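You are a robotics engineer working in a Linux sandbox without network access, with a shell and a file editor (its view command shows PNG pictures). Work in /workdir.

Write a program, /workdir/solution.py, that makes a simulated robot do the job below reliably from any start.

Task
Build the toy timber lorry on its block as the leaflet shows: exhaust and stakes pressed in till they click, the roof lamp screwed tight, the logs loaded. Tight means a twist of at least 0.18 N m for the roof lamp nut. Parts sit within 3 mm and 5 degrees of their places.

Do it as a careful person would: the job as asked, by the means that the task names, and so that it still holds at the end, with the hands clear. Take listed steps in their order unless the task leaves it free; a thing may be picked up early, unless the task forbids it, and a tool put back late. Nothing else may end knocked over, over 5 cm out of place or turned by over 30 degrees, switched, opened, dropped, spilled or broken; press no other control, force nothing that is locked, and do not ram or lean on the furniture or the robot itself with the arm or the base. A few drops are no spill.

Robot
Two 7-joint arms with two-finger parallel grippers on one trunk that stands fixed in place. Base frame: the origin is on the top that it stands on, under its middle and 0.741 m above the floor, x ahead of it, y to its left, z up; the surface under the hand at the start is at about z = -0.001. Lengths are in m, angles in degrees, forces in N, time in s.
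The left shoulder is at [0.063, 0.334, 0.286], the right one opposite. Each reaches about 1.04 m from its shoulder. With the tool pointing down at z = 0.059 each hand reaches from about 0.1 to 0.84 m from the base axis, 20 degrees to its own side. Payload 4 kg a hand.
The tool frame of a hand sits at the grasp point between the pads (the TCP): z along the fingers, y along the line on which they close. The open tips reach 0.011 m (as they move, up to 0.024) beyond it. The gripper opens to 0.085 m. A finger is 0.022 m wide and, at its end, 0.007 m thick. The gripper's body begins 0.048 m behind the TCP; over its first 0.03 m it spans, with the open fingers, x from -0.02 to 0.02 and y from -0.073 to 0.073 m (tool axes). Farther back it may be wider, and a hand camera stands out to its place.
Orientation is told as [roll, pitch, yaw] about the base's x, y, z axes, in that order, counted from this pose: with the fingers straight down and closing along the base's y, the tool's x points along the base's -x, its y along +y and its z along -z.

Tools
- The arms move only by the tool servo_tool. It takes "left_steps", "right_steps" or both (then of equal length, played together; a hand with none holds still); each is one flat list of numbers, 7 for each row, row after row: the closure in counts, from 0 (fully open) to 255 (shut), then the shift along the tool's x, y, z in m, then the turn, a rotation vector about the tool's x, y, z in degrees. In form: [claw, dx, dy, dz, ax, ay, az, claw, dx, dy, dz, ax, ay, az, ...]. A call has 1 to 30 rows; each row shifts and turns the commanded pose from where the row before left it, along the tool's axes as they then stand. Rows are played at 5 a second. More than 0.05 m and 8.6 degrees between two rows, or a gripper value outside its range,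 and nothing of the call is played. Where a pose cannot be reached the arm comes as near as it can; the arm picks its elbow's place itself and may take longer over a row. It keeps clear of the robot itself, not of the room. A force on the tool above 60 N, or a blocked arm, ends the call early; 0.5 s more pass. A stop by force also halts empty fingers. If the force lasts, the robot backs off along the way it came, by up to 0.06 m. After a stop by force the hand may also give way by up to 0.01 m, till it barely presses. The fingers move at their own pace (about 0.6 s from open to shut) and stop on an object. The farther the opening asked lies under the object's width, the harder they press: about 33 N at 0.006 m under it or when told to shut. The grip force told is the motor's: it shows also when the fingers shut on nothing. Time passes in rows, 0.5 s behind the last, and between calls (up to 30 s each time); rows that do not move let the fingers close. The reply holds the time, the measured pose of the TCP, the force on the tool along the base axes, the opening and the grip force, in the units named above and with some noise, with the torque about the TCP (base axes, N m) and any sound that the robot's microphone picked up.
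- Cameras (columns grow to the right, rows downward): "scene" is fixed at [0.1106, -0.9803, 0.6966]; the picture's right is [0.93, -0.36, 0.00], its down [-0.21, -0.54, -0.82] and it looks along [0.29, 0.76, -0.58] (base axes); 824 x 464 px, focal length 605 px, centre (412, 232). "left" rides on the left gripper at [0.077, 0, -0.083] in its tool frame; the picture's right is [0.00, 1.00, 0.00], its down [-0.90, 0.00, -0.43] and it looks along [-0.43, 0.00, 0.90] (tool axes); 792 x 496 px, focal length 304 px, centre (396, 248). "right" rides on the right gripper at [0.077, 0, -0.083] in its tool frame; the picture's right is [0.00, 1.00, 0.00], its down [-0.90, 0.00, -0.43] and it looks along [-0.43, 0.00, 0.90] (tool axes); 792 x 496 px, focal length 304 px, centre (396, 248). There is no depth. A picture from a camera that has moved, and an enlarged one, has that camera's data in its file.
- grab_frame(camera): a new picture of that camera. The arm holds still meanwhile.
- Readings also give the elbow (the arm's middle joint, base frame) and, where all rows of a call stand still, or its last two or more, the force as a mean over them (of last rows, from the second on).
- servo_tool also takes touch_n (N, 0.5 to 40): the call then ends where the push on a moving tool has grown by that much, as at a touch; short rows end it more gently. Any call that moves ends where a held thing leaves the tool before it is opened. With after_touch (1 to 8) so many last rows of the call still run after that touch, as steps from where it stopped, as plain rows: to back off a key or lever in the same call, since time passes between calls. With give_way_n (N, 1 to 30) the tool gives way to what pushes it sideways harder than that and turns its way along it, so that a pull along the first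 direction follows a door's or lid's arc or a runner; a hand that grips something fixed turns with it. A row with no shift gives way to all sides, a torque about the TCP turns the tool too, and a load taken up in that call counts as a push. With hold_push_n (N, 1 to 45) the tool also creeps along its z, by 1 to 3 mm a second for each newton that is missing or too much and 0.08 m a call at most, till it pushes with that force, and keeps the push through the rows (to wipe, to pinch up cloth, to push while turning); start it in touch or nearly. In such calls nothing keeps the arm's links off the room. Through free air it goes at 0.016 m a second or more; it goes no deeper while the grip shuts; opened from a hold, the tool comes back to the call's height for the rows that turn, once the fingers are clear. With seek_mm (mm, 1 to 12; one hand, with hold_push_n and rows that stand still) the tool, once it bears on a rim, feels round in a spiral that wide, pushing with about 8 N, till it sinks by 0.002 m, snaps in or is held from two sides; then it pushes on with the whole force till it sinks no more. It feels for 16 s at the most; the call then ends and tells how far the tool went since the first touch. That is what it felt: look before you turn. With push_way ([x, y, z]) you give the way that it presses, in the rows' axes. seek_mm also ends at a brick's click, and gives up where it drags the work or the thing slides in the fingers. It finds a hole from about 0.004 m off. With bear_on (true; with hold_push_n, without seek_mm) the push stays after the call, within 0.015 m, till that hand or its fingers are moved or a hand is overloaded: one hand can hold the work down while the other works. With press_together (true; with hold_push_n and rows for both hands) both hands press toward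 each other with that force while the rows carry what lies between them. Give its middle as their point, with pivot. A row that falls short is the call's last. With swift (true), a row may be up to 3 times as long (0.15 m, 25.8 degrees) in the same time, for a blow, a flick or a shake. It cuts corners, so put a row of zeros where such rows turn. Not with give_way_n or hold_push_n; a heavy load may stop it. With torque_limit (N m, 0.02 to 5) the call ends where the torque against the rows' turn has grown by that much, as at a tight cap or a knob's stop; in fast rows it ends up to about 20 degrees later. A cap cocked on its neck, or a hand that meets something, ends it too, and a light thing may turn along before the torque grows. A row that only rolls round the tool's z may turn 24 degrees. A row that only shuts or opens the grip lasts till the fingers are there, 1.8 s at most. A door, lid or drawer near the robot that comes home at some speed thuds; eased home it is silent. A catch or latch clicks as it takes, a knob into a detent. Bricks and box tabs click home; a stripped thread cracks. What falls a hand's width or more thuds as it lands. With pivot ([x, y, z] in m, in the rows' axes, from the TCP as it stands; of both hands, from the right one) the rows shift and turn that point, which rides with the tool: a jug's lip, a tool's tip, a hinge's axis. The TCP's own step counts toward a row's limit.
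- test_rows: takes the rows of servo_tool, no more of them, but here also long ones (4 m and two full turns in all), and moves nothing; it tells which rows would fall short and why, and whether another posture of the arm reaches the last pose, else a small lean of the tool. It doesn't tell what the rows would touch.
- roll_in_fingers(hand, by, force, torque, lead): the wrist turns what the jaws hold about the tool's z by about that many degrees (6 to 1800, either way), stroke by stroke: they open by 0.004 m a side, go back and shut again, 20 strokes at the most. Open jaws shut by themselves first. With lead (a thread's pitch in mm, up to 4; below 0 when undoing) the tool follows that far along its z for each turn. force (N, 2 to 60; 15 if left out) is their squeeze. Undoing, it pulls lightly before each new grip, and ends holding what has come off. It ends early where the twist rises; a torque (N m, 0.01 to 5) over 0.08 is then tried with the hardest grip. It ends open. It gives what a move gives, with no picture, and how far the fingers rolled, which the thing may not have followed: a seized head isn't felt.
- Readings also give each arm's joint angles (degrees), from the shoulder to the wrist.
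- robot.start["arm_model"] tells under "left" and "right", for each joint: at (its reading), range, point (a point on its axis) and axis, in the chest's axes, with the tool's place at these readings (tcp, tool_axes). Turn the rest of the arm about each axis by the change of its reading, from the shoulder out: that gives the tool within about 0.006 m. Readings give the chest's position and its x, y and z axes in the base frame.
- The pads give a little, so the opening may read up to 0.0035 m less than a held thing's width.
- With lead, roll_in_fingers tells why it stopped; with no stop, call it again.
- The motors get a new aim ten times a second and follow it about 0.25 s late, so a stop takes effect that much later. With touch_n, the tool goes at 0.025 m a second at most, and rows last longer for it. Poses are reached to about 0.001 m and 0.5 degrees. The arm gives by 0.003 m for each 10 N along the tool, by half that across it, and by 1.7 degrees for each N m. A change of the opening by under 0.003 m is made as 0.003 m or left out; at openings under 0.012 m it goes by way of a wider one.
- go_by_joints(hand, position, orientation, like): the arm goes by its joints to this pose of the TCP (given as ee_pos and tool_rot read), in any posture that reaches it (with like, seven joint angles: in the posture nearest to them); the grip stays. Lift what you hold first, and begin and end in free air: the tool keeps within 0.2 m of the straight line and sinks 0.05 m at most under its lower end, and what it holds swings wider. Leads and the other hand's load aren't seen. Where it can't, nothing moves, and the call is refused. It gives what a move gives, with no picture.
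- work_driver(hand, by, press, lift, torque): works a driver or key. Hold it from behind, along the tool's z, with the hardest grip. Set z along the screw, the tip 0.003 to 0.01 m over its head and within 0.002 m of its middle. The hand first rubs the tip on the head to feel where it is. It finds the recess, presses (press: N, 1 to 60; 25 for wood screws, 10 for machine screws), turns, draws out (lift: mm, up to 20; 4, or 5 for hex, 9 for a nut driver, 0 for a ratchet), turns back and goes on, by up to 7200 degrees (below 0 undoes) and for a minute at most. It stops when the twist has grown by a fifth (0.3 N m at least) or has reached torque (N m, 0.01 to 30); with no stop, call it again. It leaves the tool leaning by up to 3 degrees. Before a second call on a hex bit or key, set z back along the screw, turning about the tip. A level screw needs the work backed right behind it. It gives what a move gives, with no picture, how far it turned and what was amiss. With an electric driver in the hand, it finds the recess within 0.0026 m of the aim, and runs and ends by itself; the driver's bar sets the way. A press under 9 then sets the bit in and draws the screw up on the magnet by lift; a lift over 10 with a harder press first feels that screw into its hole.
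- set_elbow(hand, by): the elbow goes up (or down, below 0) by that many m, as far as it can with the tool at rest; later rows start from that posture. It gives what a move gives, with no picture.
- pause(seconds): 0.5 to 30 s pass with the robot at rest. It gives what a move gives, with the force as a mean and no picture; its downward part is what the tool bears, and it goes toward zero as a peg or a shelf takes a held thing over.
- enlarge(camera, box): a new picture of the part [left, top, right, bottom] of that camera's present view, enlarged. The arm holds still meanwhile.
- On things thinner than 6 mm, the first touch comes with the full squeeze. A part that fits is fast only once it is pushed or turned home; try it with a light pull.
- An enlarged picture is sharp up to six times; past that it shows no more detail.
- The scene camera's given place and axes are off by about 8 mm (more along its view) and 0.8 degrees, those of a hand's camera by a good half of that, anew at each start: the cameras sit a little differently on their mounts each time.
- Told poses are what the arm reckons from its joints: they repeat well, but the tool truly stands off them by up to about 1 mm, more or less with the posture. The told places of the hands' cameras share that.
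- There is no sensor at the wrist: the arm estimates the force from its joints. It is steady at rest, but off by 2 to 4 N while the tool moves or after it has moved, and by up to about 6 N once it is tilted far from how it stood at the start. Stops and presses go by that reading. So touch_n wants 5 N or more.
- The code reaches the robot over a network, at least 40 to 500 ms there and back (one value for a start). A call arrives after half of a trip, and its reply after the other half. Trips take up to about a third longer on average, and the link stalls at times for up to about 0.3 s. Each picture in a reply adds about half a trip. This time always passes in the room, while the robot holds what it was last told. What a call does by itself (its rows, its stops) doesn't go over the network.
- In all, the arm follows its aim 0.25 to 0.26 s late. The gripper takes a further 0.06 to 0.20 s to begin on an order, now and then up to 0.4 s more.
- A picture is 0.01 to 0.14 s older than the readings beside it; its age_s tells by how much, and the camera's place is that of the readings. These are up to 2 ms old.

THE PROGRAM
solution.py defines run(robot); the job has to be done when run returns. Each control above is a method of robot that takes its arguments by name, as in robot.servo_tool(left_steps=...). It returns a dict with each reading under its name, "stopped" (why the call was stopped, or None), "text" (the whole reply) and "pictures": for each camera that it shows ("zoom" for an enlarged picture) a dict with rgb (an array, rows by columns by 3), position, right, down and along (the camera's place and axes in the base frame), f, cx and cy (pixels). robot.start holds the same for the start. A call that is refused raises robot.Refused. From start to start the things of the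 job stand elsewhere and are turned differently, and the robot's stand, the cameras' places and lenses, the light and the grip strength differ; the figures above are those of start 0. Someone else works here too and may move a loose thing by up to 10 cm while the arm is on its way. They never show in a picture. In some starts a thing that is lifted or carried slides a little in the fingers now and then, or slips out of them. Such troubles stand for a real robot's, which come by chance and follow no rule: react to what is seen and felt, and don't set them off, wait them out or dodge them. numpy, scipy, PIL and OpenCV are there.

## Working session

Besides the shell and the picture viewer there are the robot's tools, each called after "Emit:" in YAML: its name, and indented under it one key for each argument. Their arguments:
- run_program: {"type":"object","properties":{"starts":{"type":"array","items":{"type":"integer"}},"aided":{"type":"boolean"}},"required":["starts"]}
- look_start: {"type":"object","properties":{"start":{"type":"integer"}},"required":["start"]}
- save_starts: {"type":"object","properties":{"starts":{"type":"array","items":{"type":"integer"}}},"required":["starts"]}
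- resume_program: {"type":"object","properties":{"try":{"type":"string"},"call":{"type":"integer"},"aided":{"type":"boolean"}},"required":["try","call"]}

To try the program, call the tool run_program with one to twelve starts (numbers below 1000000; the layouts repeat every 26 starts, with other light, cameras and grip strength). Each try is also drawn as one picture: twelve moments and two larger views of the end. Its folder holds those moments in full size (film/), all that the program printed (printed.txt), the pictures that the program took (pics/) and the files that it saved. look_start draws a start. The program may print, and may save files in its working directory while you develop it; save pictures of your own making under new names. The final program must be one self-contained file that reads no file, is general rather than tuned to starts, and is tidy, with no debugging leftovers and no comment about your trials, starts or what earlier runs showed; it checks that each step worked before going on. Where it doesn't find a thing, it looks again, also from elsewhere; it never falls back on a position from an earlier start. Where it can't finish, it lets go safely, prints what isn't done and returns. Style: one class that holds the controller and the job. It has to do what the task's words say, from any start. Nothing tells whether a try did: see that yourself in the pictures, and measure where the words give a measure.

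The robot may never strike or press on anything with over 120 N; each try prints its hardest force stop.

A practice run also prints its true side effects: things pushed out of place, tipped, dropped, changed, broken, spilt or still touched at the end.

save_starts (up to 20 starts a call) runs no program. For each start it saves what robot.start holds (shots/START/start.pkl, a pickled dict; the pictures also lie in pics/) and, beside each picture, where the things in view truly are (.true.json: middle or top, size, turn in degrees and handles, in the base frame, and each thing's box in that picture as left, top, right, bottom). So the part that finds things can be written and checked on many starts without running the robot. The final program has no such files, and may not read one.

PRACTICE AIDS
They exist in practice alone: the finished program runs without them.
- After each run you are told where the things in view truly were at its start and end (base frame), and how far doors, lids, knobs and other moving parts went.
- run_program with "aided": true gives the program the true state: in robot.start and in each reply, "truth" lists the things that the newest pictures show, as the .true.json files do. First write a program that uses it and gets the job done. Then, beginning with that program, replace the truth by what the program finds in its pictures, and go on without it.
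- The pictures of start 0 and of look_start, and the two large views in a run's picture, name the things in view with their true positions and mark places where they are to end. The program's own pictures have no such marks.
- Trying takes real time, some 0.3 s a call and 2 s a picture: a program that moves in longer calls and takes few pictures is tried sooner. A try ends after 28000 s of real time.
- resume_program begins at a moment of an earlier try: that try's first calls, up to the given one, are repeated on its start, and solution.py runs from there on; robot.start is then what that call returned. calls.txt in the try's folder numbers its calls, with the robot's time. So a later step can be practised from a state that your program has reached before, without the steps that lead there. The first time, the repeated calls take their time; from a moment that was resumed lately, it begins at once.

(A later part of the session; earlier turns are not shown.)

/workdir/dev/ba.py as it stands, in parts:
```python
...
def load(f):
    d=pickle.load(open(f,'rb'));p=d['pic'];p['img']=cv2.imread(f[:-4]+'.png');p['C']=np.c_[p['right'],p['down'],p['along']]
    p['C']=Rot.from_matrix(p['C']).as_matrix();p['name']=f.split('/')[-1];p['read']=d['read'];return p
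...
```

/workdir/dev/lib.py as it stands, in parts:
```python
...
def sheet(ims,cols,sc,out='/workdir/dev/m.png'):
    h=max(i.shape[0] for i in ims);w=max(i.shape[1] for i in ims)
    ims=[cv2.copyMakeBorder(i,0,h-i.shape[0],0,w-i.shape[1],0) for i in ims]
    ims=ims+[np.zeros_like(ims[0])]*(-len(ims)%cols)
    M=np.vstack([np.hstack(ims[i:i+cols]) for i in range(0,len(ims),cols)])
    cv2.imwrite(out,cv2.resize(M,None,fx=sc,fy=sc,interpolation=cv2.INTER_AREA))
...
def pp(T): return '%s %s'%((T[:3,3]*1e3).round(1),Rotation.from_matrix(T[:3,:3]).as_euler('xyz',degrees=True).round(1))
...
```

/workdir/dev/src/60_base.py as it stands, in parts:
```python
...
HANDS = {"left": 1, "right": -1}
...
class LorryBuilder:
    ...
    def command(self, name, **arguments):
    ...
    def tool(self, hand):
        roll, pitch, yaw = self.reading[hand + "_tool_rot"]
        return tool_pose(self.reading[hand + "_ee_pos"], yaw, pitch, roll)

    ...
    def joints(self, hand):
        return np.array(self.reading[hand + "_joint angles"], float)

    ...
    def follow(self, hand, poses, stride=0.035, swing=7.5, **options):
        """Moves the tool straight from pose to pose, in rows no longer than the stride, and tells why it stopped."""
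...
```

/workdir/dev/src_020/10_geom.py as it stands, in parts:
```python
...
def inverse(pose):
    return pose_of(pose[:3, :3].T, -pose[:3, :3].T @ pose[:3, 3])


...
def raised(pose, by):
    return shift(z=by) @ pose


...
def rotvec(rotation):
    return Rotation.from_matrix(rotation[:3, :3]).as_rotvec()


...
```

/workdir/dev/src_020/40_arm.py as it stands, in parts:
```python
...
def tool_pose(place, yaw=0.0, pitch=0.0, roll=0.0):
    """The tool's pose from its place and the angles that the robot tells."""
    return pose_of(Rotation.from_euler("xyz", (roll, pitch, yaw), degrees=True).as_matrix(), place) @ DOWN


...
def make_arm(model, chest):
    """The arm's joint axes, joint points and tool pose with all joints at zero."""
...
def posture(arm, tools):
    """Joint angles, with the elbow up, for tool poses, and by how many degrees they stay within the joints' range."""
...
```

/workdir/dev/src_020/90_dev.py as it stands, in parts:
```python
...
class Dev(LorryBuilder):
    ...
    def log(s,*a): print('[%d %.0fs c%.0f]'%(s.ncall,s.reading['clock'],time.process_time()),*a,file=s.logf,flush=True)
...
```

```bash
cd /workdir/dev; grep found ../runs/021_start6/log.txt | grep wheel; sed -n '/^\[10[0-9] /,/^\[137 /p' ../runs/021_start6/log.txt | cut -c1-330 | head -40; echo; sed -n '/^\[10[0-9] /,/^\[140 /p' ../runs/021_start5/log.txt | cut -c1-250 | head -36;  sed -n '/^\[21[0-9] /,/^\[237 /p' ../runs/021_start5/log.txt | cut -c1-330 | head -22; echo;  sed -n '/^\[24[0-9] /,/^\[252 /p' ../runs/021_start10/log.txt | cut -c1-330 | head -12
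```

```text
[35 93s c21] found wheel set (214.8 101.0 29.9 | -0.0 -0.5 109.8) True err [-1.2 -1.   1.9] yaw -0 tilt 6
[35 93s c21] found wheel set (181.0 182.3 29.4 | 0.2 -2.3 151.0) True err [-1.  -1.7  1.4] yaw -180 tilt 16
[35 93s c21] found wheel set (37.9 185.1 25.5 | -7.5 4.7 80.6) True err [-0.1 -0.9  2.5] yaw 2 tilt 17
[103 254s c36] in hand wheel set (-1.7 0.1 -0.0 | -0.1 2.6 0.0) 0.82
[103 254s c36] lorry (0.1 -0.2 -0.0 | -0.0 -0.0 -0.1) 0.87
[103 254s c36] host underframe (0.2 -0.2 30.3 | 0.0 -0.1 0.1)
[106 261s c36]   > servo_tool | stopped in row 19 (right hand): TOUCH
[106 261s c36]   down (0.6 -0.1 -0.7 | 0.1 -0.3 -0.1) [-0.1, 0.4, 3.4]
[111 267s c36] SITS wheel set (-0.2 0.4 0.5 | 0.2 -0.0 0.1) 0.84
[111 267s c36] === STEP wheel set [-0.03   0.     0.045]
[111 267s c36] plan wheel set right 2.1 grip (0.0 37.9 36.5 | 180.0 0.0 0.0) pick (164.0 148.6 66.1 | -179.8 -2.3 151.0) put (324.5 -181.0 86.6 | 180.0 -0.1 -72.6) 27
[115 273s c36] refit wheel set (181.6 182.8 28.7 | -0.0 0.0 151.0) share 0.83 colour 0.79 [(93, 0)] err [-0.4 -1.2  0.7] yaw 180 tilt 16
[115 273s c36] plan wheel set right 2.0 grip (0.0 37.9 36.5 | 180.0 0.0 0.0) pick (163.2 149.7 65.2 | 180.0 0.0 151.0) put (324.5 -181.0 86.6 | 180.0 -0.1 -72.6) 27
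[119 279s c37] refit wheel set (181.3 182.9 28.6 | -0.0 -0.0 151.0) share 0.84 colour 0.78 [(181, 0)] err [-0.7 -1.1  0.6] yaw 180 tilt 16
[119 279s c37] plan wheel set right 1.9 grip (0.0 37.9 36.5 | 180.0 0.0 180.0) pick (199.6 216.0 65.1 | 180.0 -0.0 151.0) put (324.5 -181.0 86.6 | -180.0 0.1 107.4) 27
[122 283s c37] refit wheel set (181.6 183.2 28.2 | -0.0 0.0 151.0) share 0.83 colour 0.74 [(176, 0)] err [-0.4 -0.8  0.2] yaw 180 tilt 16
[122 283s c37] plan wheel set right 1.9 grip (0.0 37.9 36.5 | 180.0 0.0 0.0) pick (163.3 150.1 64.7 | 180.0 -0.0 151.0) put (324.5 -181.0 86.6 | 180.0 -0.1 -72.6) 27
[125 287s c38] refit wheel set (181.7 182.9 28.3 | -0.0 0.0 151.0) share 0.84 colour 0.77 [(182, 0)] err [-0.3 -1.1  0.3] yaw 180 tilt 16
[125 287s c38] plan wheel set right 1.9 grip (0.0 37.9 36.5 | 180.0 0.0 180.0) pick (200.1 216.0 64.9 | 180.0 0.0 151.0) put (324.5 -181.0 86.6 | -180.0 0.1 107.4) 27
[128 291s c38] refit wheel set (181.8 183.2 28.3 | -0.0 0.0 151.0) share 0.82 colour 0.74 [(173, 0)] err [-0.2 -0.8  0.3] yaw 180 tilt 16
[128 291s c38] TROUBLE the wheel set does not keep still 
[128 291s c39] plan wheel set right 7.1 grip (0.0 37.9 34.5 | 180.0 0.0 180.0) pick (-2.2 200.1 53.7 | -172.3 -14.7 -100.7) put (324.5 -181.0 84.6 | -180.0 0.1 107.4) 27
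[131 298s c39] fly by joints False (np.float64(0.2942580898117269), np.float64(84.35543398013094))
[132 299s c39] TROUBLE it found no way there; nothing moved 
[132 299s c40] plan wheel set right 1.9 grip (0.0 37.9 36.5 | 180.0 0.0 180.0) pick (163.4 150.1 64.8 | -180.0 0.0 -29.0) put (324.5 -181.0 86.6 | -180.0 0.1 107.4) 27
[135 303s c40] fly by joints False (np.float64(0.20644387265028227), np.float64(155.37406144761374))
[136 304s c40] TROUBLE it found no way there; nothing moved 
[136 304s c41] plan wheel set right 7.1 grip (0.0 37.9 34.5 | 180.0 0.0 180.0) pick (-2.2 200.1 53.7 | -172.3 -14.7 -100.7) put (324.5 -181.0 84.6 | -180.0 0.1 107.4) 27
[138 307s c41] fly by joints False (np.float64(0.29351717806094996), np.float64(85.33581212823663))
[139 308s c41] TROUBLE it found no way there; nothing moved 
[139 308s c41] plan wheel set right 1.9 grip (0.0 37.9 36.5 | 180.0 0.0 180.0) pick (163.4 150.1 64.8 | -180.0 0.0 -29.0) put (324.5 -181.0 86.6 | -180.0 0.1 107.4) 27
[142 312s c41] fly by joints False (np.float64(0.2065795638091458), np.float64(155.37406144761374))
[143 313s c41] TROUBLE it found no way there; nothing moved 
[143 313s c42] plan wheel set right 7.1 grip (0.0 37.9 34.5 | 180.0 0.0 180.0) pick (-2.2 200.1 53.7 | -172.3 -14.7 -100.7) put (324.5 -181.0 84.6 | -180.0 0.1 107.4) 27
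[145 317s c42] fly by joints False (np.float64(0.29351717806094996), np.float64(85.33581212823663))
[146 318s c42] TROUBLE it found no way there; nothing moved 
[146 318s c43] plan wheel set right 1.9 grip (0.0 37.9 36.5 | 180.0 0.0 180.0) pick (163.4 150.1 64.8 | -180.0 0.0 -29.0) put (324.5 -181.0 86.6 | -180.0 0.1 107.4) 27
[149 322s c43] fly by joints False (np.float64(0.20667552739911238), np.float64(155.37406144761374))
[150 323s c43] TROUBLE it found no way there; nothing moved 
[150 323s c44] plan wheel set right 7.1 grip (0.0 37.9 34.5 | 180.0 0.0 180.0) pick (-2.2 200.1 53.7 | -172.3 -14.7 -100.7) put (324.5 -181.0 84.6 | -180.0 0.1 107.4) 27
[152 326s c44] fly by joints False (np.float64(0.2941328074787539), np.float64(85.33581212823663))
[153 327s c44] TROUBLE it found no way there; nothing moved 
[153 327s c44] plan wheel set right 1.9 grip (0.0 37.9 36.5 | 180.0 0.0 180.0) pick (163.4 150.1 64.8 | -180.0 0.0 -29.0) put (324.5 -181.0 86.6 | -180.0 0.1 107.4) 27

[103 233s c32] SITS wheel set (0.6 -0.2 0.7 | 0.3 0.0 -0.1) 0.82
[103 233s c32] === STEP wheel set [-0.03   0.     0.045]
[103 233s c32] plan wheel set right 2.1 grip (0.0 37.9 36.5 | 180.0 0.0 0.0) pick (48.8 192.2 57.2 | 179.8 -13.6 144.4) put (351.3 -22.3 89.7 | -179.8 0.1 -89.9) 27
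[108 241s c33] refit wheel set (64.4 228.4 22.7 | -0.0 0.0 144.4) share 0.85 colour 0.63 [(101, 0)] err [ 0.4  0.4 -0.3] yaw -180 tilt 148
[108 241s c33] plan wheel set right 1.6 grip (0.0 37.9 36.5 | 180.0 0.0 0.0) pick (47.5 194.0 58.7 | 180.0 -10.0 144.4) put (351.3 -22.3 89.7 | -179.8 0.1 -89.9) 27
[112 246s c33] refit wheel set (64.6 228.5 22.2 | -0.0 0.0 144.3) share 0.82 colour 0.66 [(172, 0)] err [ 0.6  0.5 -0.8] yaw -180 tilt 148
[112 246s c33] plan wheel set right 1.6 grip (0.0 37.9 36.5 | 180.0 0.0 0.0) pick (47.7 194.1 58.2 | 180.0 -10.0 144.3) put (351.3 -22.3 89.7 | -179.8 0.1 -89.9) 27
[116 253s c33] gripped wheel set width 14.0 of 13.3 off (0.0 0.6 -0.3 | 0.0 0.1 0.1) 28.7
[118 256s c34] fly by joints True (np.float64(0.308188638544673), np.float64(126.1465885975878))
[123 272s c34] in hand wheel set (-6.5 0.5 16.0 | 1.0 -2.8 -1.1) 0.26
[123 272s c34] TROUBLE the wheel set is not to be seen in the hand 
[125 275s c34] put down at (392.5 185.4 31.9 | 0.0 0.0 59.8) tool (359.8 204.4 68.8 | -180.0 0.0 59.8)
[128 282s c34] in hand wheel set (-11.1 1.0 14.1 | 2.7 5.5 -1.4) 0.39
[128 282s c35] put down at (431.8 0.2 31.9 | -0.0 -0.0 179.8) tool (431.7 -37.6 68.8 | 180.0 -0.0 179.8)
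[131 290s c35] in hand wheel set (10.9 -0.4 15.0 | 0.2 -24.4 -1.6) 0.29
[131 290s c35] put down at (421.4 -119.7 31.9 | 0.0 0.0 -0.2) tool (421.6 -81.9 68.8 | -180.0 0.0 -0.2)
[134 298s c35] in hand wheel set (-6.7 1.1 13.7 | 3.0 -1.0 -1.9) 0.40
[134 298s c35] put down at (352.9 300.5 32.0 | 0.0 -10.0 59.8) tool (317.0 314.0 68.3 | -180.0 -10.0 59.8)
[137 304s c35] in hand wheel set (-7.0 1.1 13.8 | 3.0 -0.5 -1.9) 0.43
[138 308s c35]   > servo_tool | stopped in row 14 (right hand): TOUCH
[141 312s c36] plan wheel set left 5.2 grip (0.0 37.9 36.5 | 180.0 0.0 0.0) pick (231.0 467.3 58.2 | 172.4 19.9 -28.7) put (351.3 -22.3 89.7 | -179.8 0.1 -89.9) 27
[148 334s c36] refit wheel set (200.5 435.1 28.5 | 7.2 0.0 153.8) share 0.85 colour 0.66 [(99, 0)] err [0.5 1.1 0.5] yaw 180 tilt 8
[148 334s c36] plan wheel set left 5.0 grip (0.0 37.9 36.5 | 180.0 0.0 0.0) pick (230.2 467.1 57.9 | 172.4 19.8 -28.8) put (351.3 -22.3 89.7 | -179.8 0.1 -89.9) 27
[152 339s c36] refit wheel set (200.2 434.9 28.2 | 7.6 -0.0 153.9) share 0.69 colour 0.66 [(101, 0)] err [0.2 0.9 0.2] yaw 180 tilt 8
[152 339s c36] plan wheel set left 5.0 grip (0.0 37.9 36.5 | 180.0 0.0 0.0) pick (229.9 467.2 57.2 | 172.0 19.8 -28.8) put (351.3 -22.3 89.7 | -179.8 0.1 -89.9) 27
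[156 346s c36] gripped wheel set width 14.0 of 13.3 off (0.3 -0.2 0.1 | 0.0 0.1 -0.1) 28.6
[162 358s c37] in hand wheel set (-1.6 -0.2 0.5 | -0.5 2.1 -0.2) 0.83
[162 358s c37] lorry (0.9 0.9 0.2 | 0.6 -0.2 0.0) 0.95
[162 358s c37] host underframe (-0.0 -0.0 30.2 | -0.0 -0.0 0.0)
[166 362s c37] in hand wheel set (-0.3 -0.0 -0.0 | -0.0 0.5 -0.1) 0.83
[166 362s c37] lorry (0.3 0.3 -0.3 | 0.0 -0.0 -0.0) 0.92
[166 362s c37] host underframe (-0.2 -0.1 30.3 | -0.1 0.0 -0.0)
[169 370s c37]   > servo_tool | stopped in row 20 (left hand): TOUCH
[169 370s c37]   down (0.1 0.2 -1.3 | -0.1 -0.0 0.1) [1.3, 2.0, 0.0]
[174 375s c37] SITS wheel set (-0.6 0.2 1.0 | -0.0 -0.0 -0.1) 0.81
[174 375s c37] === STEP wheel set [-0.082  0.     0.045]
[215 459s c40] refit deck (149.1 -119.6 6.5 | 12.5 -0.2 -88.9) share 0.95 colour 0.74 [(432, 0)] err [ 0.8  0.3 -0.3] yaw 0 tilt 13
[215 459s c41] plan deck NONE
[215 459s c42] plan deck NONE
[215 459s c43] plan deck left 12.5 grip (31.7 0.0 23.7 | 180.0 15.0 0.0) pick (144.6 -151.4 29.7 | -167.1 14.4 -85.6) put (431.7 -30.9 32.6 | 180.0 15.0 -90.2) 72
[222 487s c43] refit deck (148.2 -120.1 6.6 | 12.5 -0.4 -88.9) share 0.95 colour 0.62 [(225, 0)] err [-0.  -0.1 -0.2] yaw 0 tilt 13
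[222 487s c44] plan deck left 12.0 grip (31.7 0.0 23.7 | 180.0 15.0 0.0) pick (143.7 -151.8 29.9 | -167.1 14.3 -85.6) put (431.7 -30.9 32.6 | 180.0 15.0 -90.2) 72
[223 493s c44] fly by joints False (np.float64(0.3237536957532932), np.float64(1.766335659389807))
[228 500s c44] refit deck (148.4 -120.2 6.5 | 12.5 -0.3 -88.9) share 0.95 colour 0.54 [(431, 0)] err [ 0.2 -0.2 -0.3] yaw 0 tilt 13
[228 500s c45] plan deck left 12.2 grip (31.7 0.0 23.7 | 180.0 15.0 0.0) pick (143.9 -151.9 29.8 | -167.1 14.3 -85.6) put (431.7 -30.9 32.6 | 180.0 15.0 -90.2) 72
[232 509s c45] gripped deck width 58.1 of 58.0 off (-0.2 0.5 -0.5 | 0.1 0.0 -0.1) 28.9
[236 515s c45] put down at (431.8 0.9 9.0 | -0.0 0.0 -90.2) tool (431.7 -30.9 33.2 | 180.0 15.0 -90.2)
[240 522s c45] in hand deck (-0.3 -0.2 -0.2 | -0.8 -0.0 0.3) 0.95
[243 529s c45]   > servo_tool | stopped in row 9 (left hand): TOUCH
[243 529s c45]   down (0.4 -0.3 -0.9 | -0.2 -0.0 0.1) [1.0, 1.2, 0.9]
[246 532s c46] plan deck left 2.6 grip (21.0 0.0 24.3 | 180.0 0.0 180.0) pick (432.0 -20.7 34.1 | -179.8 -0.0 89.8) put (313.2 29.1 85.2 | 179.1 0.0 -90.0) 65
[250 542s c46] refit deck (431.9 0.0 9.9 | 0.0 0.0 -90.3) share 0.93 colour 0.54 [(215, 0)] err [-0.1  0.   0.4] yaw -0 tilt 0
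[250 542s c46] plan deck left 2.4 grip (21.0 0.0 22.3 | 180.0 0.0 180.0) pick (431.8 -21.0 32.2 | 180.0 -0.0 89.7) put (313.2 29.1 83.2 | 179.1 0.0 -90.0) 65
[254 548s c46] refit deck (431.9 0.1 9.4 | 0.0 0.0 -90.3) share 0.94 colour 0.63 [(378, 0)] err [-0.1  0.1 -0.1] yaw -0 tilt 0
[254 548s c47] plan deck left 2.6 grip (21.0 0.0 24.3 | 180.0 0.0 180.0) pick (431.8 -20.9 33.7 | 180.0 -0.0 89.7) put (313.2 29.1 85.2 | 179.1 0.0 -90.0) 65
[258 556s c47] gripped deck width 58.1 of 58.0 off (0.0 0.4 0.0 | -0.2 0.2 -0.1) 29.0
[263 566s c47] in hand deck (0.0 0.1 -0.1 | 0.3 -0.3 -0.1) 0.92
[263 566s c47] lorry (-0.5 0.5 0.8 | -0.2 0.2 0.2) 0.87

[240 484s c41]   HEARD ['heard: snap']
[240 484s c41]   push 10 (-0.8 -0.4 0.3 | -0.1 -0.5 -0.0) [-4.2, 5.6, 17.0] heard: snap
[244 489s c41] === STEP bonnet [0.096 0.    0.064]
[244 489s c41] plan bonnet left 5.0 grip (0.0 0.0 31.5 | 180.0 0.0 180.0) pick (133.0 -107.7 34.9 | 173.8 -5.5 51.1) put (313.3 -80.0 105.6 | -179.8 -0.0 -83.1) 58
[249 502s c42] refit bonnet (137.6 -108.1 4.6 | -7.3 6.7 139.8) share 0.98 colour 0.83 [(69, 0), (69, 1), (55, 0), (55, 1), (62, 82)] err [-0.4  1.1 -0.8] yaw -91 tilt 10
[249 502s c42] fly by joints True (np.float64(0.14607376153010054), np.float64(48.01524160924942))
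[250 505s c42] TROUBLE it found no way there; nothing moved 
[250 505s c42] plan bonnet left 3.6 grip (-4.5 0.0 30.9 | 180.0 15.0 180.0) pick (135.7 -111.7 35.6 | -172.7 8.1 -38.3) put (313.8 -84.5 105.0 | -179.8 15.0 -83.1) 58
[255 514s c43] refit bonnet (137.0 -108.0 4.0 | 6.9 7.3 -129.2) share 0.97 colour 0.82 [(66, 0), (66, 0), (53, 0), (53, 0), (41, 206)] err [-0.9  0.1 -1.4] yaw -0 tilt 10
[258 518s c44] refit bonnet (137.6 -107.3 4.8 | 6.8 7.1 -129.5) share 0.93 colour 0.79 [(143, 50), (108, 66), (124, 200), (96, 204), (101, 378)] err [-0.2  0.9 -0.7] yaw -0 tilt 10
[258 518s c44] plan bonnet left 10.1 grip (0.5 12.7 36.0 | 180.0 30.0 90.0) pick (140.8 -116.5 41.6 | -172.3 23.0 -36.5) put (300.6 -81.0 110.0 | -180.0 30.2 -173.1) 59
[262 524s c44] refit bonnet (137.3 -107.7 5.0 | 6.7 7.2 -129.2) share 0.98 colour 0.72 [(122, 3)] err [-0.5  0.4 -0.4] yaw -0 tilt 10
```

View /workdir/runs/021_start4/film.png

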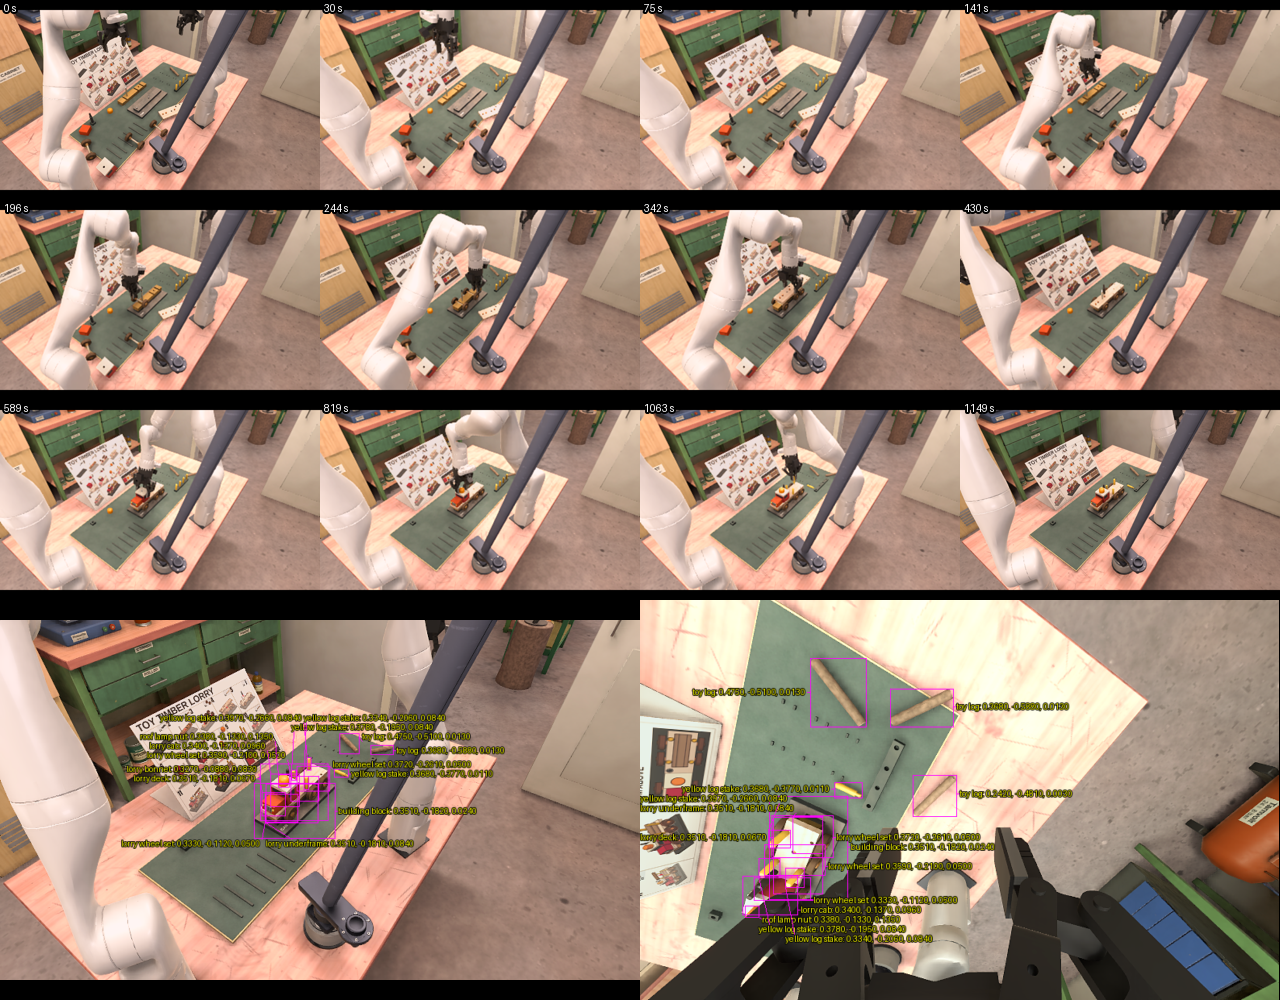

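```bash
cd /workdir/dev; cat > t35.py <<'E'
from lib import *
st=pickle.load(open('/workdir/shots/0/start.pkl','rb'))
arms={h:make_arm(st['arm_model'][h],st['chest position']) for h in HANDS}
print(st['arm_model']['right']['range'])
for run,n in (('021_start4',5),('021_start6',7)):
  for f in sorted(glob.glob(f'/workdir/runs/{run}/v*.pkl'))[-n:]:
    d=pickle.load(open(f,'rb'));h=d['hand'];r=d['read']
    print(f[-8:],h,pp(d['tool']),np.array(r[h+'_joint angles']),posture(arms[h],d['tool'])[0].round())
E
python t35.py; sed -n '564,574p' ../runs/021_start4/calls.txt;  sed -n '128,137p' ../runs/021_start6/calls.txt
```

```text
[[-175.0, 175.0], [-126.0, 126.0], [-175.0, 175.0], [2.0, 145.0], [-175.0, 175.0], [-117.0, 117.0], [-175.0, 175.0]]
v079.pkl right [ 362.8 -323.9  144.8] [-179.9    0.1   -5.2] [ 57.9  30.   79.2 127.6 -38.   53.1  39.8] [  1.  14.  -0. 126.  -0.  40.  -6.]
v080.pkl right [ 400.  -265.8  130.7] [179.    1.8  -4.9] [ 60.3  37.7  73.5 119.7 -42.2  58.   31.1] [ 11.  21.  -0. 118.   1.  43. -16.]
v081.pkl right [ 405.2 -268.4  135.5] [-179.5    5.9   -5.3] [ 55.1  39.   71.1 115.2 -40.9  64.3  30.8] [  8.  23.  -0. 114.  -2.  49. -12.]
v082.pkl right [ 410.2 -268.3  137.4] [179.9   8.8  -5.4] [ 52.8  40.8  69.8 111.4 -39.7  68.4  29.3] [  8.  25.  -0. 110.  -2.  53. -12.]
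v083.pkl right [ 366.8 -376.3  148. ] [179.9  19.8  45.2] [ 46.4  34.5  61.7 115.3 -15.3  58.8  67.8] [  4.  24.  -0. 114.  15.  59.  31.]
v017.pkl right [292.4 -77.8 112.2] [-179.5   10.1  107.7] [ 48.   26.   -8.3 116.4  15.9  45.5  40.1] [ 54.  26.  -0. 116.  11.  45.  45.]
v018.pkl right [291.5 -76.  156.5] [-179.7   10.5  107.7] [ 47.1  21.4  -9.9 112.8  14.3  53.8  41.8] [ 55.  21.  -0. 113.  10.  53.  46.]
v019.pkl right [182.1  94.  148.3] [-179.6   -1.8  151. ] [ 54.2  31.  -26.8 100.6  14.8  51.8  64.1] [ 72.  28.  -0. 101.  -2.  51.  80.]
v020.pkl right [162.9 149.8 121.6] [-180.    -0.1  151. ] [ 63.3  38.1 -22.9  92.4  17.3  52.9  58.7] [78. 36. -0. 93. -0. 51. 73.]
v021.pkl right [199.4 215.8 121.3] [-180.    -0.1  151. ] [ 63.7  46.2 -22.3  75.8  18.   61.3  62.6] [75. 44. -0. 76. -0. 60. 76.]
v022.pkl right [163.6 150.5 121.1] [179.9   0.4 151. ] [ 63.6  38.3 -23.1  92.3  18.2  53.1  57.8] [78. 36. -0. 93.  1. 51. 73.]
v023.pkl right [200.1 216.1 121.1] [-180.    -0.1  151. ] [ 63.4  46.3 -22.8  75.7  18.5  61.5  62.4] [75. 44. -0. 76. -0. 60. 76.]
564 1092.3 s servo_tool
565 1093.5 s pause
566 1093.5 s enlarge
567 1098.9 s servo_tool
568 1105.8 s servo_tool
569 1110.8 s servo_tool
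570 1111.5 s servo_tool
571 1112.9 s servo_tool
572 1113.7 s servo_tool
573 1115.0 s servo_tool
574 1115.8 s servo_tool
128 291.3 s enlarge
129 293.4 s servo_tool
130 297.0 s servo_tool
131 298.0 s servo_tool
132 299.0 s servo_tool
133 300.6 s servo_tool
134 302.0 s servo_tool
135 303.0 s servo_tool
136 304.0 s servo_tool
137 306.1 s servo_tool
```

```bash
cd /workdir/dev; cat exp.sh src/exp.py src/e3.py; python - <<'E'
import pickle
d=pickle.load(open('/workdir/runs/021_start6/v023.pkl','rb'));print(d['read'].keys())
E
ls -t ../runs/021_start5/v*.png | wc -l; grep -c . ../runs/021_start5/calls.txt; awk '$4=="enlarge"{n++; if($1>=108&&$1<=150) print $1, n-3}' ../runs/021_start5/calls.txt
```

```text
#!/bin/bash
cd /workdir/dev/src; cat [0-9]*.py exp.py $1.py > ../../solution.py

class Exp(Dev):
    def __init__(s,robot):
        s.logf=open('log.txt','w');s.nview=0;s.ncall=0;s.truth={};s.robot=robot;s.reading=robot.start;s.claws=dict(left=255,right=255);s.held=None;s.heard='';s.aims={h:s.tool(h) for h in HANDS}
    def st(s,tag,h):
        r=s.reading;s.log(tag,pp(s.tool(h)),r[h+'_contact_force'],r.get(h+'_mean force'),r[h+'_ft_torque'],r[h+'_width'],'|',r['stopped'],'|',' '.join(l for l in r['text'].split('\n') if not l.startswith(('left','right','chest','clock')))[:300])
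    def log_call(s,*a): s.ncall+=1
    def pic(s,h,name):
        p=s.command('enlarge',camera=h,box=[172,150,620,430])['pictures']['zoom'];cv2.imwrite(name+'.png',p['rgb'][:,:,::-1])
def run(robot):
    b=Exp(robot)
    try: experiment(b)
    except Exception:
        import traceback;b.log(traceback.format_exc());print('CRASH')
def experiment(b):
    h='right';T=b.tool(h);b.st('start',h);S=raised(T,-.081)
    def rel(T=None): 
        d=inverse(S)@(b.tool(h) if T is None else T);return '%5.1f %5.1f %5.1f'%(*(d[:3,3]*1e3),)
    def F(): return (S[:3,:3].T@b.reading[h+'_contact_force']).round(1)
    b.follow(h,[raised(S,.067)],2*MM)
    e=[]
    for side in (1,-1):
        b.follow(h,[raised(S,.067)@shift(side*2.5*MM)],1*MM);e.append((inverse(S)@b.tool(h))[0,3]);b.log('wall',rel(),F())
    x=np.mean(e);b.log('centre',x)
    for k in range(42):
        y=[0,.4,-.4,.8,-.8,1.2,-1.2][k%7]
        G=S@shift(x,y*MM,0)
        b.follow(h,[raised(G,.067)],2*MM);a=rel()
        st=b.follow(h,[raised(G,.061)],MM,touch_n=6)
        b.log('y',y,'over',a,'end',rel(),F(),'aim',rel(b.aims[h]),'PASS' if b.tool(h)[2,3]-S[2,3]<.062 else '')
dict_keys(['stopped', 'clock', 'left_ee_pos', 'left_tool_rot', 'left_contact_force', 'left_mean force', 'left_ft_torque', 'left_width', 'left_grip_force', 'left_joint angles', 'left_elbow', 'right_ee_pos', 'right_tool_rot', 'right_contact_force', 'right_mean force', 'right_ft_torque', 'right_width', 'right_grip_force', 'right_joint angles', 'right_elbow', 'chest position', 'chest axes', 'truth'])
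101
676
108 19
112 20
123 21
128 22
131 23
134 24
137 25
148 26
```

```bash
cd /workdir/dev; cat > src/e4.py <<'E'
def experiment(b):
    h='right'
    st=pickle.load(open('/workdir/shots/0/start.pkl','rb')) if False else None
    def J(tag): b.st(tag,h);b.log('    J',b.joints(h),b.reading[h+'_elbow'])
    def test(G):
        row=inverse(b.tool(h))@G
        r=b.robot.test_rows(right_steps=[170,*row[:3,3],*np.degrees(rotvec(row))]);b.log('TEST',pp(G),r['text'][:500].replace('\n',' / '),[k for k in r])
    b.claws[h]=170;J('start')
    b.follow(h,[raised(b.tool(h),.08)]);J('up')
    b.command('set_elbow',hand=h,by=0.3);J('elbow')
    for x in (.1,.07,.04,.0,-.04):
        test(tool_pose((x,.2,.1),151))
    for x,y in ((.1,0),(.07,0),(.12,.05),(.06,.08),(.03,.08),(.03,-.08),(0,-.1),(.15,.333),(.1,.27)):
        test(tool_pose((x,y,.06),151))
    b.follow(h,[tool_pose((-.04,.2,.2),151)]);J('toward pole')
    b.follow(h,[tool_pose((.2,.2,.2),151)]);J('back')
    b.follow(h,[tool_pose((.2,.2,.2),a) for a in (200,250,300,331)]);J('turn')
    b.follow(h,[tool_pose((.2,.2,.2),a) for a in (200,151,100,50,0,-29)]);J('turn')
    try: b.command('go_by_joints',hand=h,position=[.3,-.6,.36],orientation=[0,0,135]);J('joints')
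    except Exception as e: b.log(e)
E
./exp.sh e4; cat > t32.py <<'E'
from lib import *
ims=[]
for f in sys.argv[3:]:
    ims.append(cv2.imread('../runs/'+f+'.png'))
sheet(ims,int(sys.argv[1]),float(sys.argv[2]))
E
python t32.py 2 0.7 021_start5/v020 021_start5/v021 021_start5/v022 021_start5/v023
```

```text
(no output)
```

Emit:
resume_program:
  try: "021_start6"
  call: 128

```text
start 6: the program ran to its end; ended at 319 s after 22 calls; force stops 0; side effects: none; picture: runs/022_start6/film.png
truly, at the start (base frame, m): building block middle [0.28, -0.163, 0.025], turned -73.0 degrees; lorry underframe middle [0.394, -0.127, 0.055], turned -73.0 degrees; lorry wheel set middle [0.216, 0.102, 0.028], turned -70.0 degrees; lorry wheel set middle [0.038, 0.186, 0.023], turned -101.0 degrees; lorry deck middle [0.15, -0.266, 0.015], turned 100.0 degrees; lorry bonnet middle [0.31, 0.04, 0.019], turned -7.0 degrees; lorry cab middle [0.434, 0.165, 0.022], turned 114.0 degrees; toy log middle [0.371, -0.532, 0.013], turned -10.0 degrees; toy log middle [0.254, -0.571, 0.013], turned -90.0 degrees; toy log middle [0.482, -0.377, 0.014], turned 97.0 degrees; roof lamp nut middle [0.382, 0.192, 0.01], turned -84.0 degrees; yellow log stake middle [0.258, -0.364, 0.032], turned -73.0 degrees; yellow log stake middle [0.272, -0.406, 0.032], turned -73.0 degrees; yellow log stake middle [0.285, -0.448, 0.032], turned -73.0 degrees; yellow log stake middle [0.298, -0.49, 0.032], turned -73.0 degrees; exhaust stack middle [0.321, 0.164, 0.045], turned -73.0 degrees
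truly, at the end (base frame, m): building block middle [0.28, -0.163, 0.025], turned -73.0 degrees; lorry underframe middle [0.28, -0.163, 0.085], turned -73.0 degrees; lorry wheel set middle [0.182, 0.184, 0.028], turned 151.0 degrees; lorry wheel set middle [0.258, -0.095, 0.05], turned -72.0 degrees; lorry wheel set middle [0.038, 0.186, 0.023], turned -101.0 degrees; lorry deck middle [0.15, -0.266, 0.015], turned 100.0 degrees; lorry bonnet middle [0.31, 0.04, 0.019], turned -7.0 degrees; lorry cab middle [0.434, 0.165, 0.022], turned 114.0 degrees; toy log middle [0.371, -0.532, 0.013], turned -10.0 degrees; toy log middle [0.254, -0.571, 0.013], turned -90.0 degrees; toy log middle [0.482, -0.377, 0.014], turned 97.0 degrees; roof lamp nut middle [0.382, 0.192, 0.01], turned -84.0 degrees; yellow log stake middle [0.258, -0.364, 0.032], turned -73.0 degrees; yellow log stake middle [0.272, -0.406, 0.032], turned -73.0 degrees; yellow log stake middle [0.285, -0.448, 0.032], turned -73.0 degrees; yellow log stake middle [0.298, -0.49, 0.032], turned -73.0 degrees
```

```bash
cd /workdir/dev; cut -c1-520 ../runs/022_start6/log.txt
```

```text
[0 291s c1] start (200.0 216.3 121.1 | 179.9 -0.1 151.0) [1.1, 0.4, 1.5] None [-0.11, 0.04, 0.0] 0.028 | None | 2.41 times; it has an f, cx and cy of its own
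[0 291s c1]     J [ 63.4  46.3 -22.8  75.7  18.5  61.5  62.4] [0.2008, -0.062, 0.5778]
[1 294s c1] up (200.0 216.0 199.9 | 180.0 -0.1 151.0) [-0.9, 1.1, 1.5] None [-0.07, -0.02, -0.11] 0.028 | None | 
[1 294s c1]     J [ 63.1  41.7 -24.5  69.2  16.7  72.5  64. ] [0.1907, -0.0849, 0.6018]
[2 295s c1] elbow (200.0 216.0 200.0 | 180.0 -0.1 151.0) [-0.7, 1.5, 1.1] None [-0.29, -0.01, 0.03] 0.028 | None | 
[2 295s c1]     J [ 68.9  40.  -12.7  69.4   8.4  71.3  69.6] [0.162, -0.0811, 0.6089]
[2 295s c1] TEST (100.0 200.0 100.0 | 180.0 0.0 -29.0) right hand would fall short: row 1 (row 1: joint 7 at its end (1 is at the shoulder); short by 0.015 m and 20.0 degrees; another posture of the arm reaches the last pose) ['stopped', 'text', 'right hand would fall short', 'pictures']
[2 295s c1] TEST (70.0 200.0 100.0 | 180.0 0.0 -29.0) right hand would fall short: row 1 (row 1: joint 7 at its end (1 is at the shoulder); short by 0.014 m and 16.0 degrees; another posture of the arm reaches the last pose) ['stopped', 'text', 'right hand would fall short', 'pictures']
[2 295s c1] TEST (40.0 200.0 100.0 | 180.0 0.0 -29.0) right hand would fall short: row 1 (row 1: joint 7 at its end (1 is at the shoulder); short by 0.013 m and 13.0 degrees; another posture of the arm reaches the last pose) ['stopped', 'text', 'right hand would fall short', 'pictures']
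[2 295s c1] TEST (0.0 200.0 100.0 | 180.0 0.0 -29.0) right hand would fall short: row 1 (row 1: joint 7 at its end (1 is at the shoulder); short by 0.01 m and 8.0 degrees; another posture of the arm reaches the last pose) ['stopped', 'text', 'right hand would fall short', 'pictures']
[2 295s c1] TEST (-40.0 200.0 100.0 | 180.0 0.0 -29.0) right hand would fall short: row 1 (row 1: joint 7 at its end (1 is at the shoulder); short by 0.007 m and 5.0 degrees; another posture of the arm reaches the last pose) ['stopped', 'text', 'right hand would fall short', 'pictures']
[2 295s c1] TEST (100.0 0.0 60.0 | 180.0 0.0 -29.0) every row is in reach ['stopped', 'text', 'every row is in reach', 'pictures']
[2 295s c1] TEST (70.0 0.0 60.0 | 180.0 0.0 -29.0) right hand would fall short: row 1 (row 1: the arm would meet the robot's body; short by 0.012 m and 7.0 degrees; no clear posture reaches the last pose from here; it does with the tool turned by [-7.0, -13.0, 0.0] degrees about the base axes) ['stopped', 'text', 'right hand would fall short', 'pictures']
[2 295s c1] TEST (120.0 50.0 60.0 | 180.0 0.0 -29.0) every row is in reach ['stopped', 'text', 'every row is in reach', 'pictures']
[2 295s c1] TEST (60.0 80.0 60.0 | 180.0 0.0 -29.0) every row is in reach ['stopped', 'text', 'every row is in reach', 'pictures']
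[2 295s c1] TEST (30.0 80.0 60.0 | 180.0 0.0 -29.0) every row is in reach ['stopped', 'text', 'every row is in reach', 'pictures']
[2 295s c1] TEST (30.0 -80.0 60.0 | 180.0 0.0 -29.0) every row is in reach ['stopped', 'text', 'every row is in reach', 'pictures']
[2 295s c1] TEST (0.0 -100.0 60.0 | 180.0 0.0 -29.0) right hand would fall short: row 1 (row 1: the arm would meet the robot's body; short by 0.132 m and 59.0 degrees; another posture of the arm reaches the last pose) ['stopped', 'text', 'right hand would fall short', 'pictures']
[2 295s c1] TEST (150.0 333.0 60.0 | 180.0 0.0 -29.0) right hand would fall short: row 1 (row 1: the arm would meet the robot's body; short by 0.085 m and 81.0 degrees; no clear posture reaches the last pose from here; it does with the tool turned by [15.0, 26.0, 0.0] degrees about the base axes) ['stopped', 'text', 'right hand would fall short', 'pictures']
[2 295s c1] TEST (100.0 270.0 60.0 | 180.0 0.0 -29.0) right hand would fall short: row 1 (row 1: the arm would meet the robot's body; short by 0.057 m and 56.0 degrees; no clear posture reaches the last pose from here) ['stopped', 'text', 'right hand would fall short', 'pictures']
[3 302s c1] toward pole (114.8 210.5 200.4 | -179.9 0.2 -145.2) [0.7, 1.1, 1.3] None [-0.01, 0.12, 0.12] 0.028 | None | 
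[3 302s c1]     J [ 69.1  39.7 -28.3  74.   18.9  70.8 116.8] [0.161, -0.0832, 0.611]
[4 306s c1] back (177.7 201.1 200.0 | -179.9 0.3 -58.9) [-0.1, 1.8, 2.3] None [-0.35, -0.03, 0.06] 0.028 | None | 
[4 306s c1]     J [  49.6   80.9 -116.2   73.6   88.3  117.3  175.4] [0.3399, -0.0241, 0.3582]
[5 307s c1] turn (177.2 200.3 200.1 | -179.8 0.2 -58.9) [0.0, 2.3, 2.3] None [-0.28, 0.17, 0.03] 0.028 | None | 
[5 307s c1]     J [  49.6   80.8 -116.2   73.8   88.2  117.3  175.2] [0.3399, -0.0241, 0.3582]
[7 312s c1] turn (176.3 200.0 199.4 | 179.7 0.4 -151.6) [-1.9, 1.2, 1.0] None [-0.18, -0.16, 0.02] 0.028 | None | 
[7 312s c1]     J [ 45.1  65.3 -89.9  74.1  66.5  96.2  87.9] [0.336, -0.0692, 0.467]
[8 319s c1] joints (299.6 -599.8 359.4 | -179.7 0.0 -44.8) [0.8, 2.3, 0.8] None [-0.34, 0.21, 0.06] 0.028 | None | 
[8 319s c1]     J [-50.3   6.7  -1.7  89.7  -0.1  83.7   3.8] [0.087, -0.371, 0.704]
```

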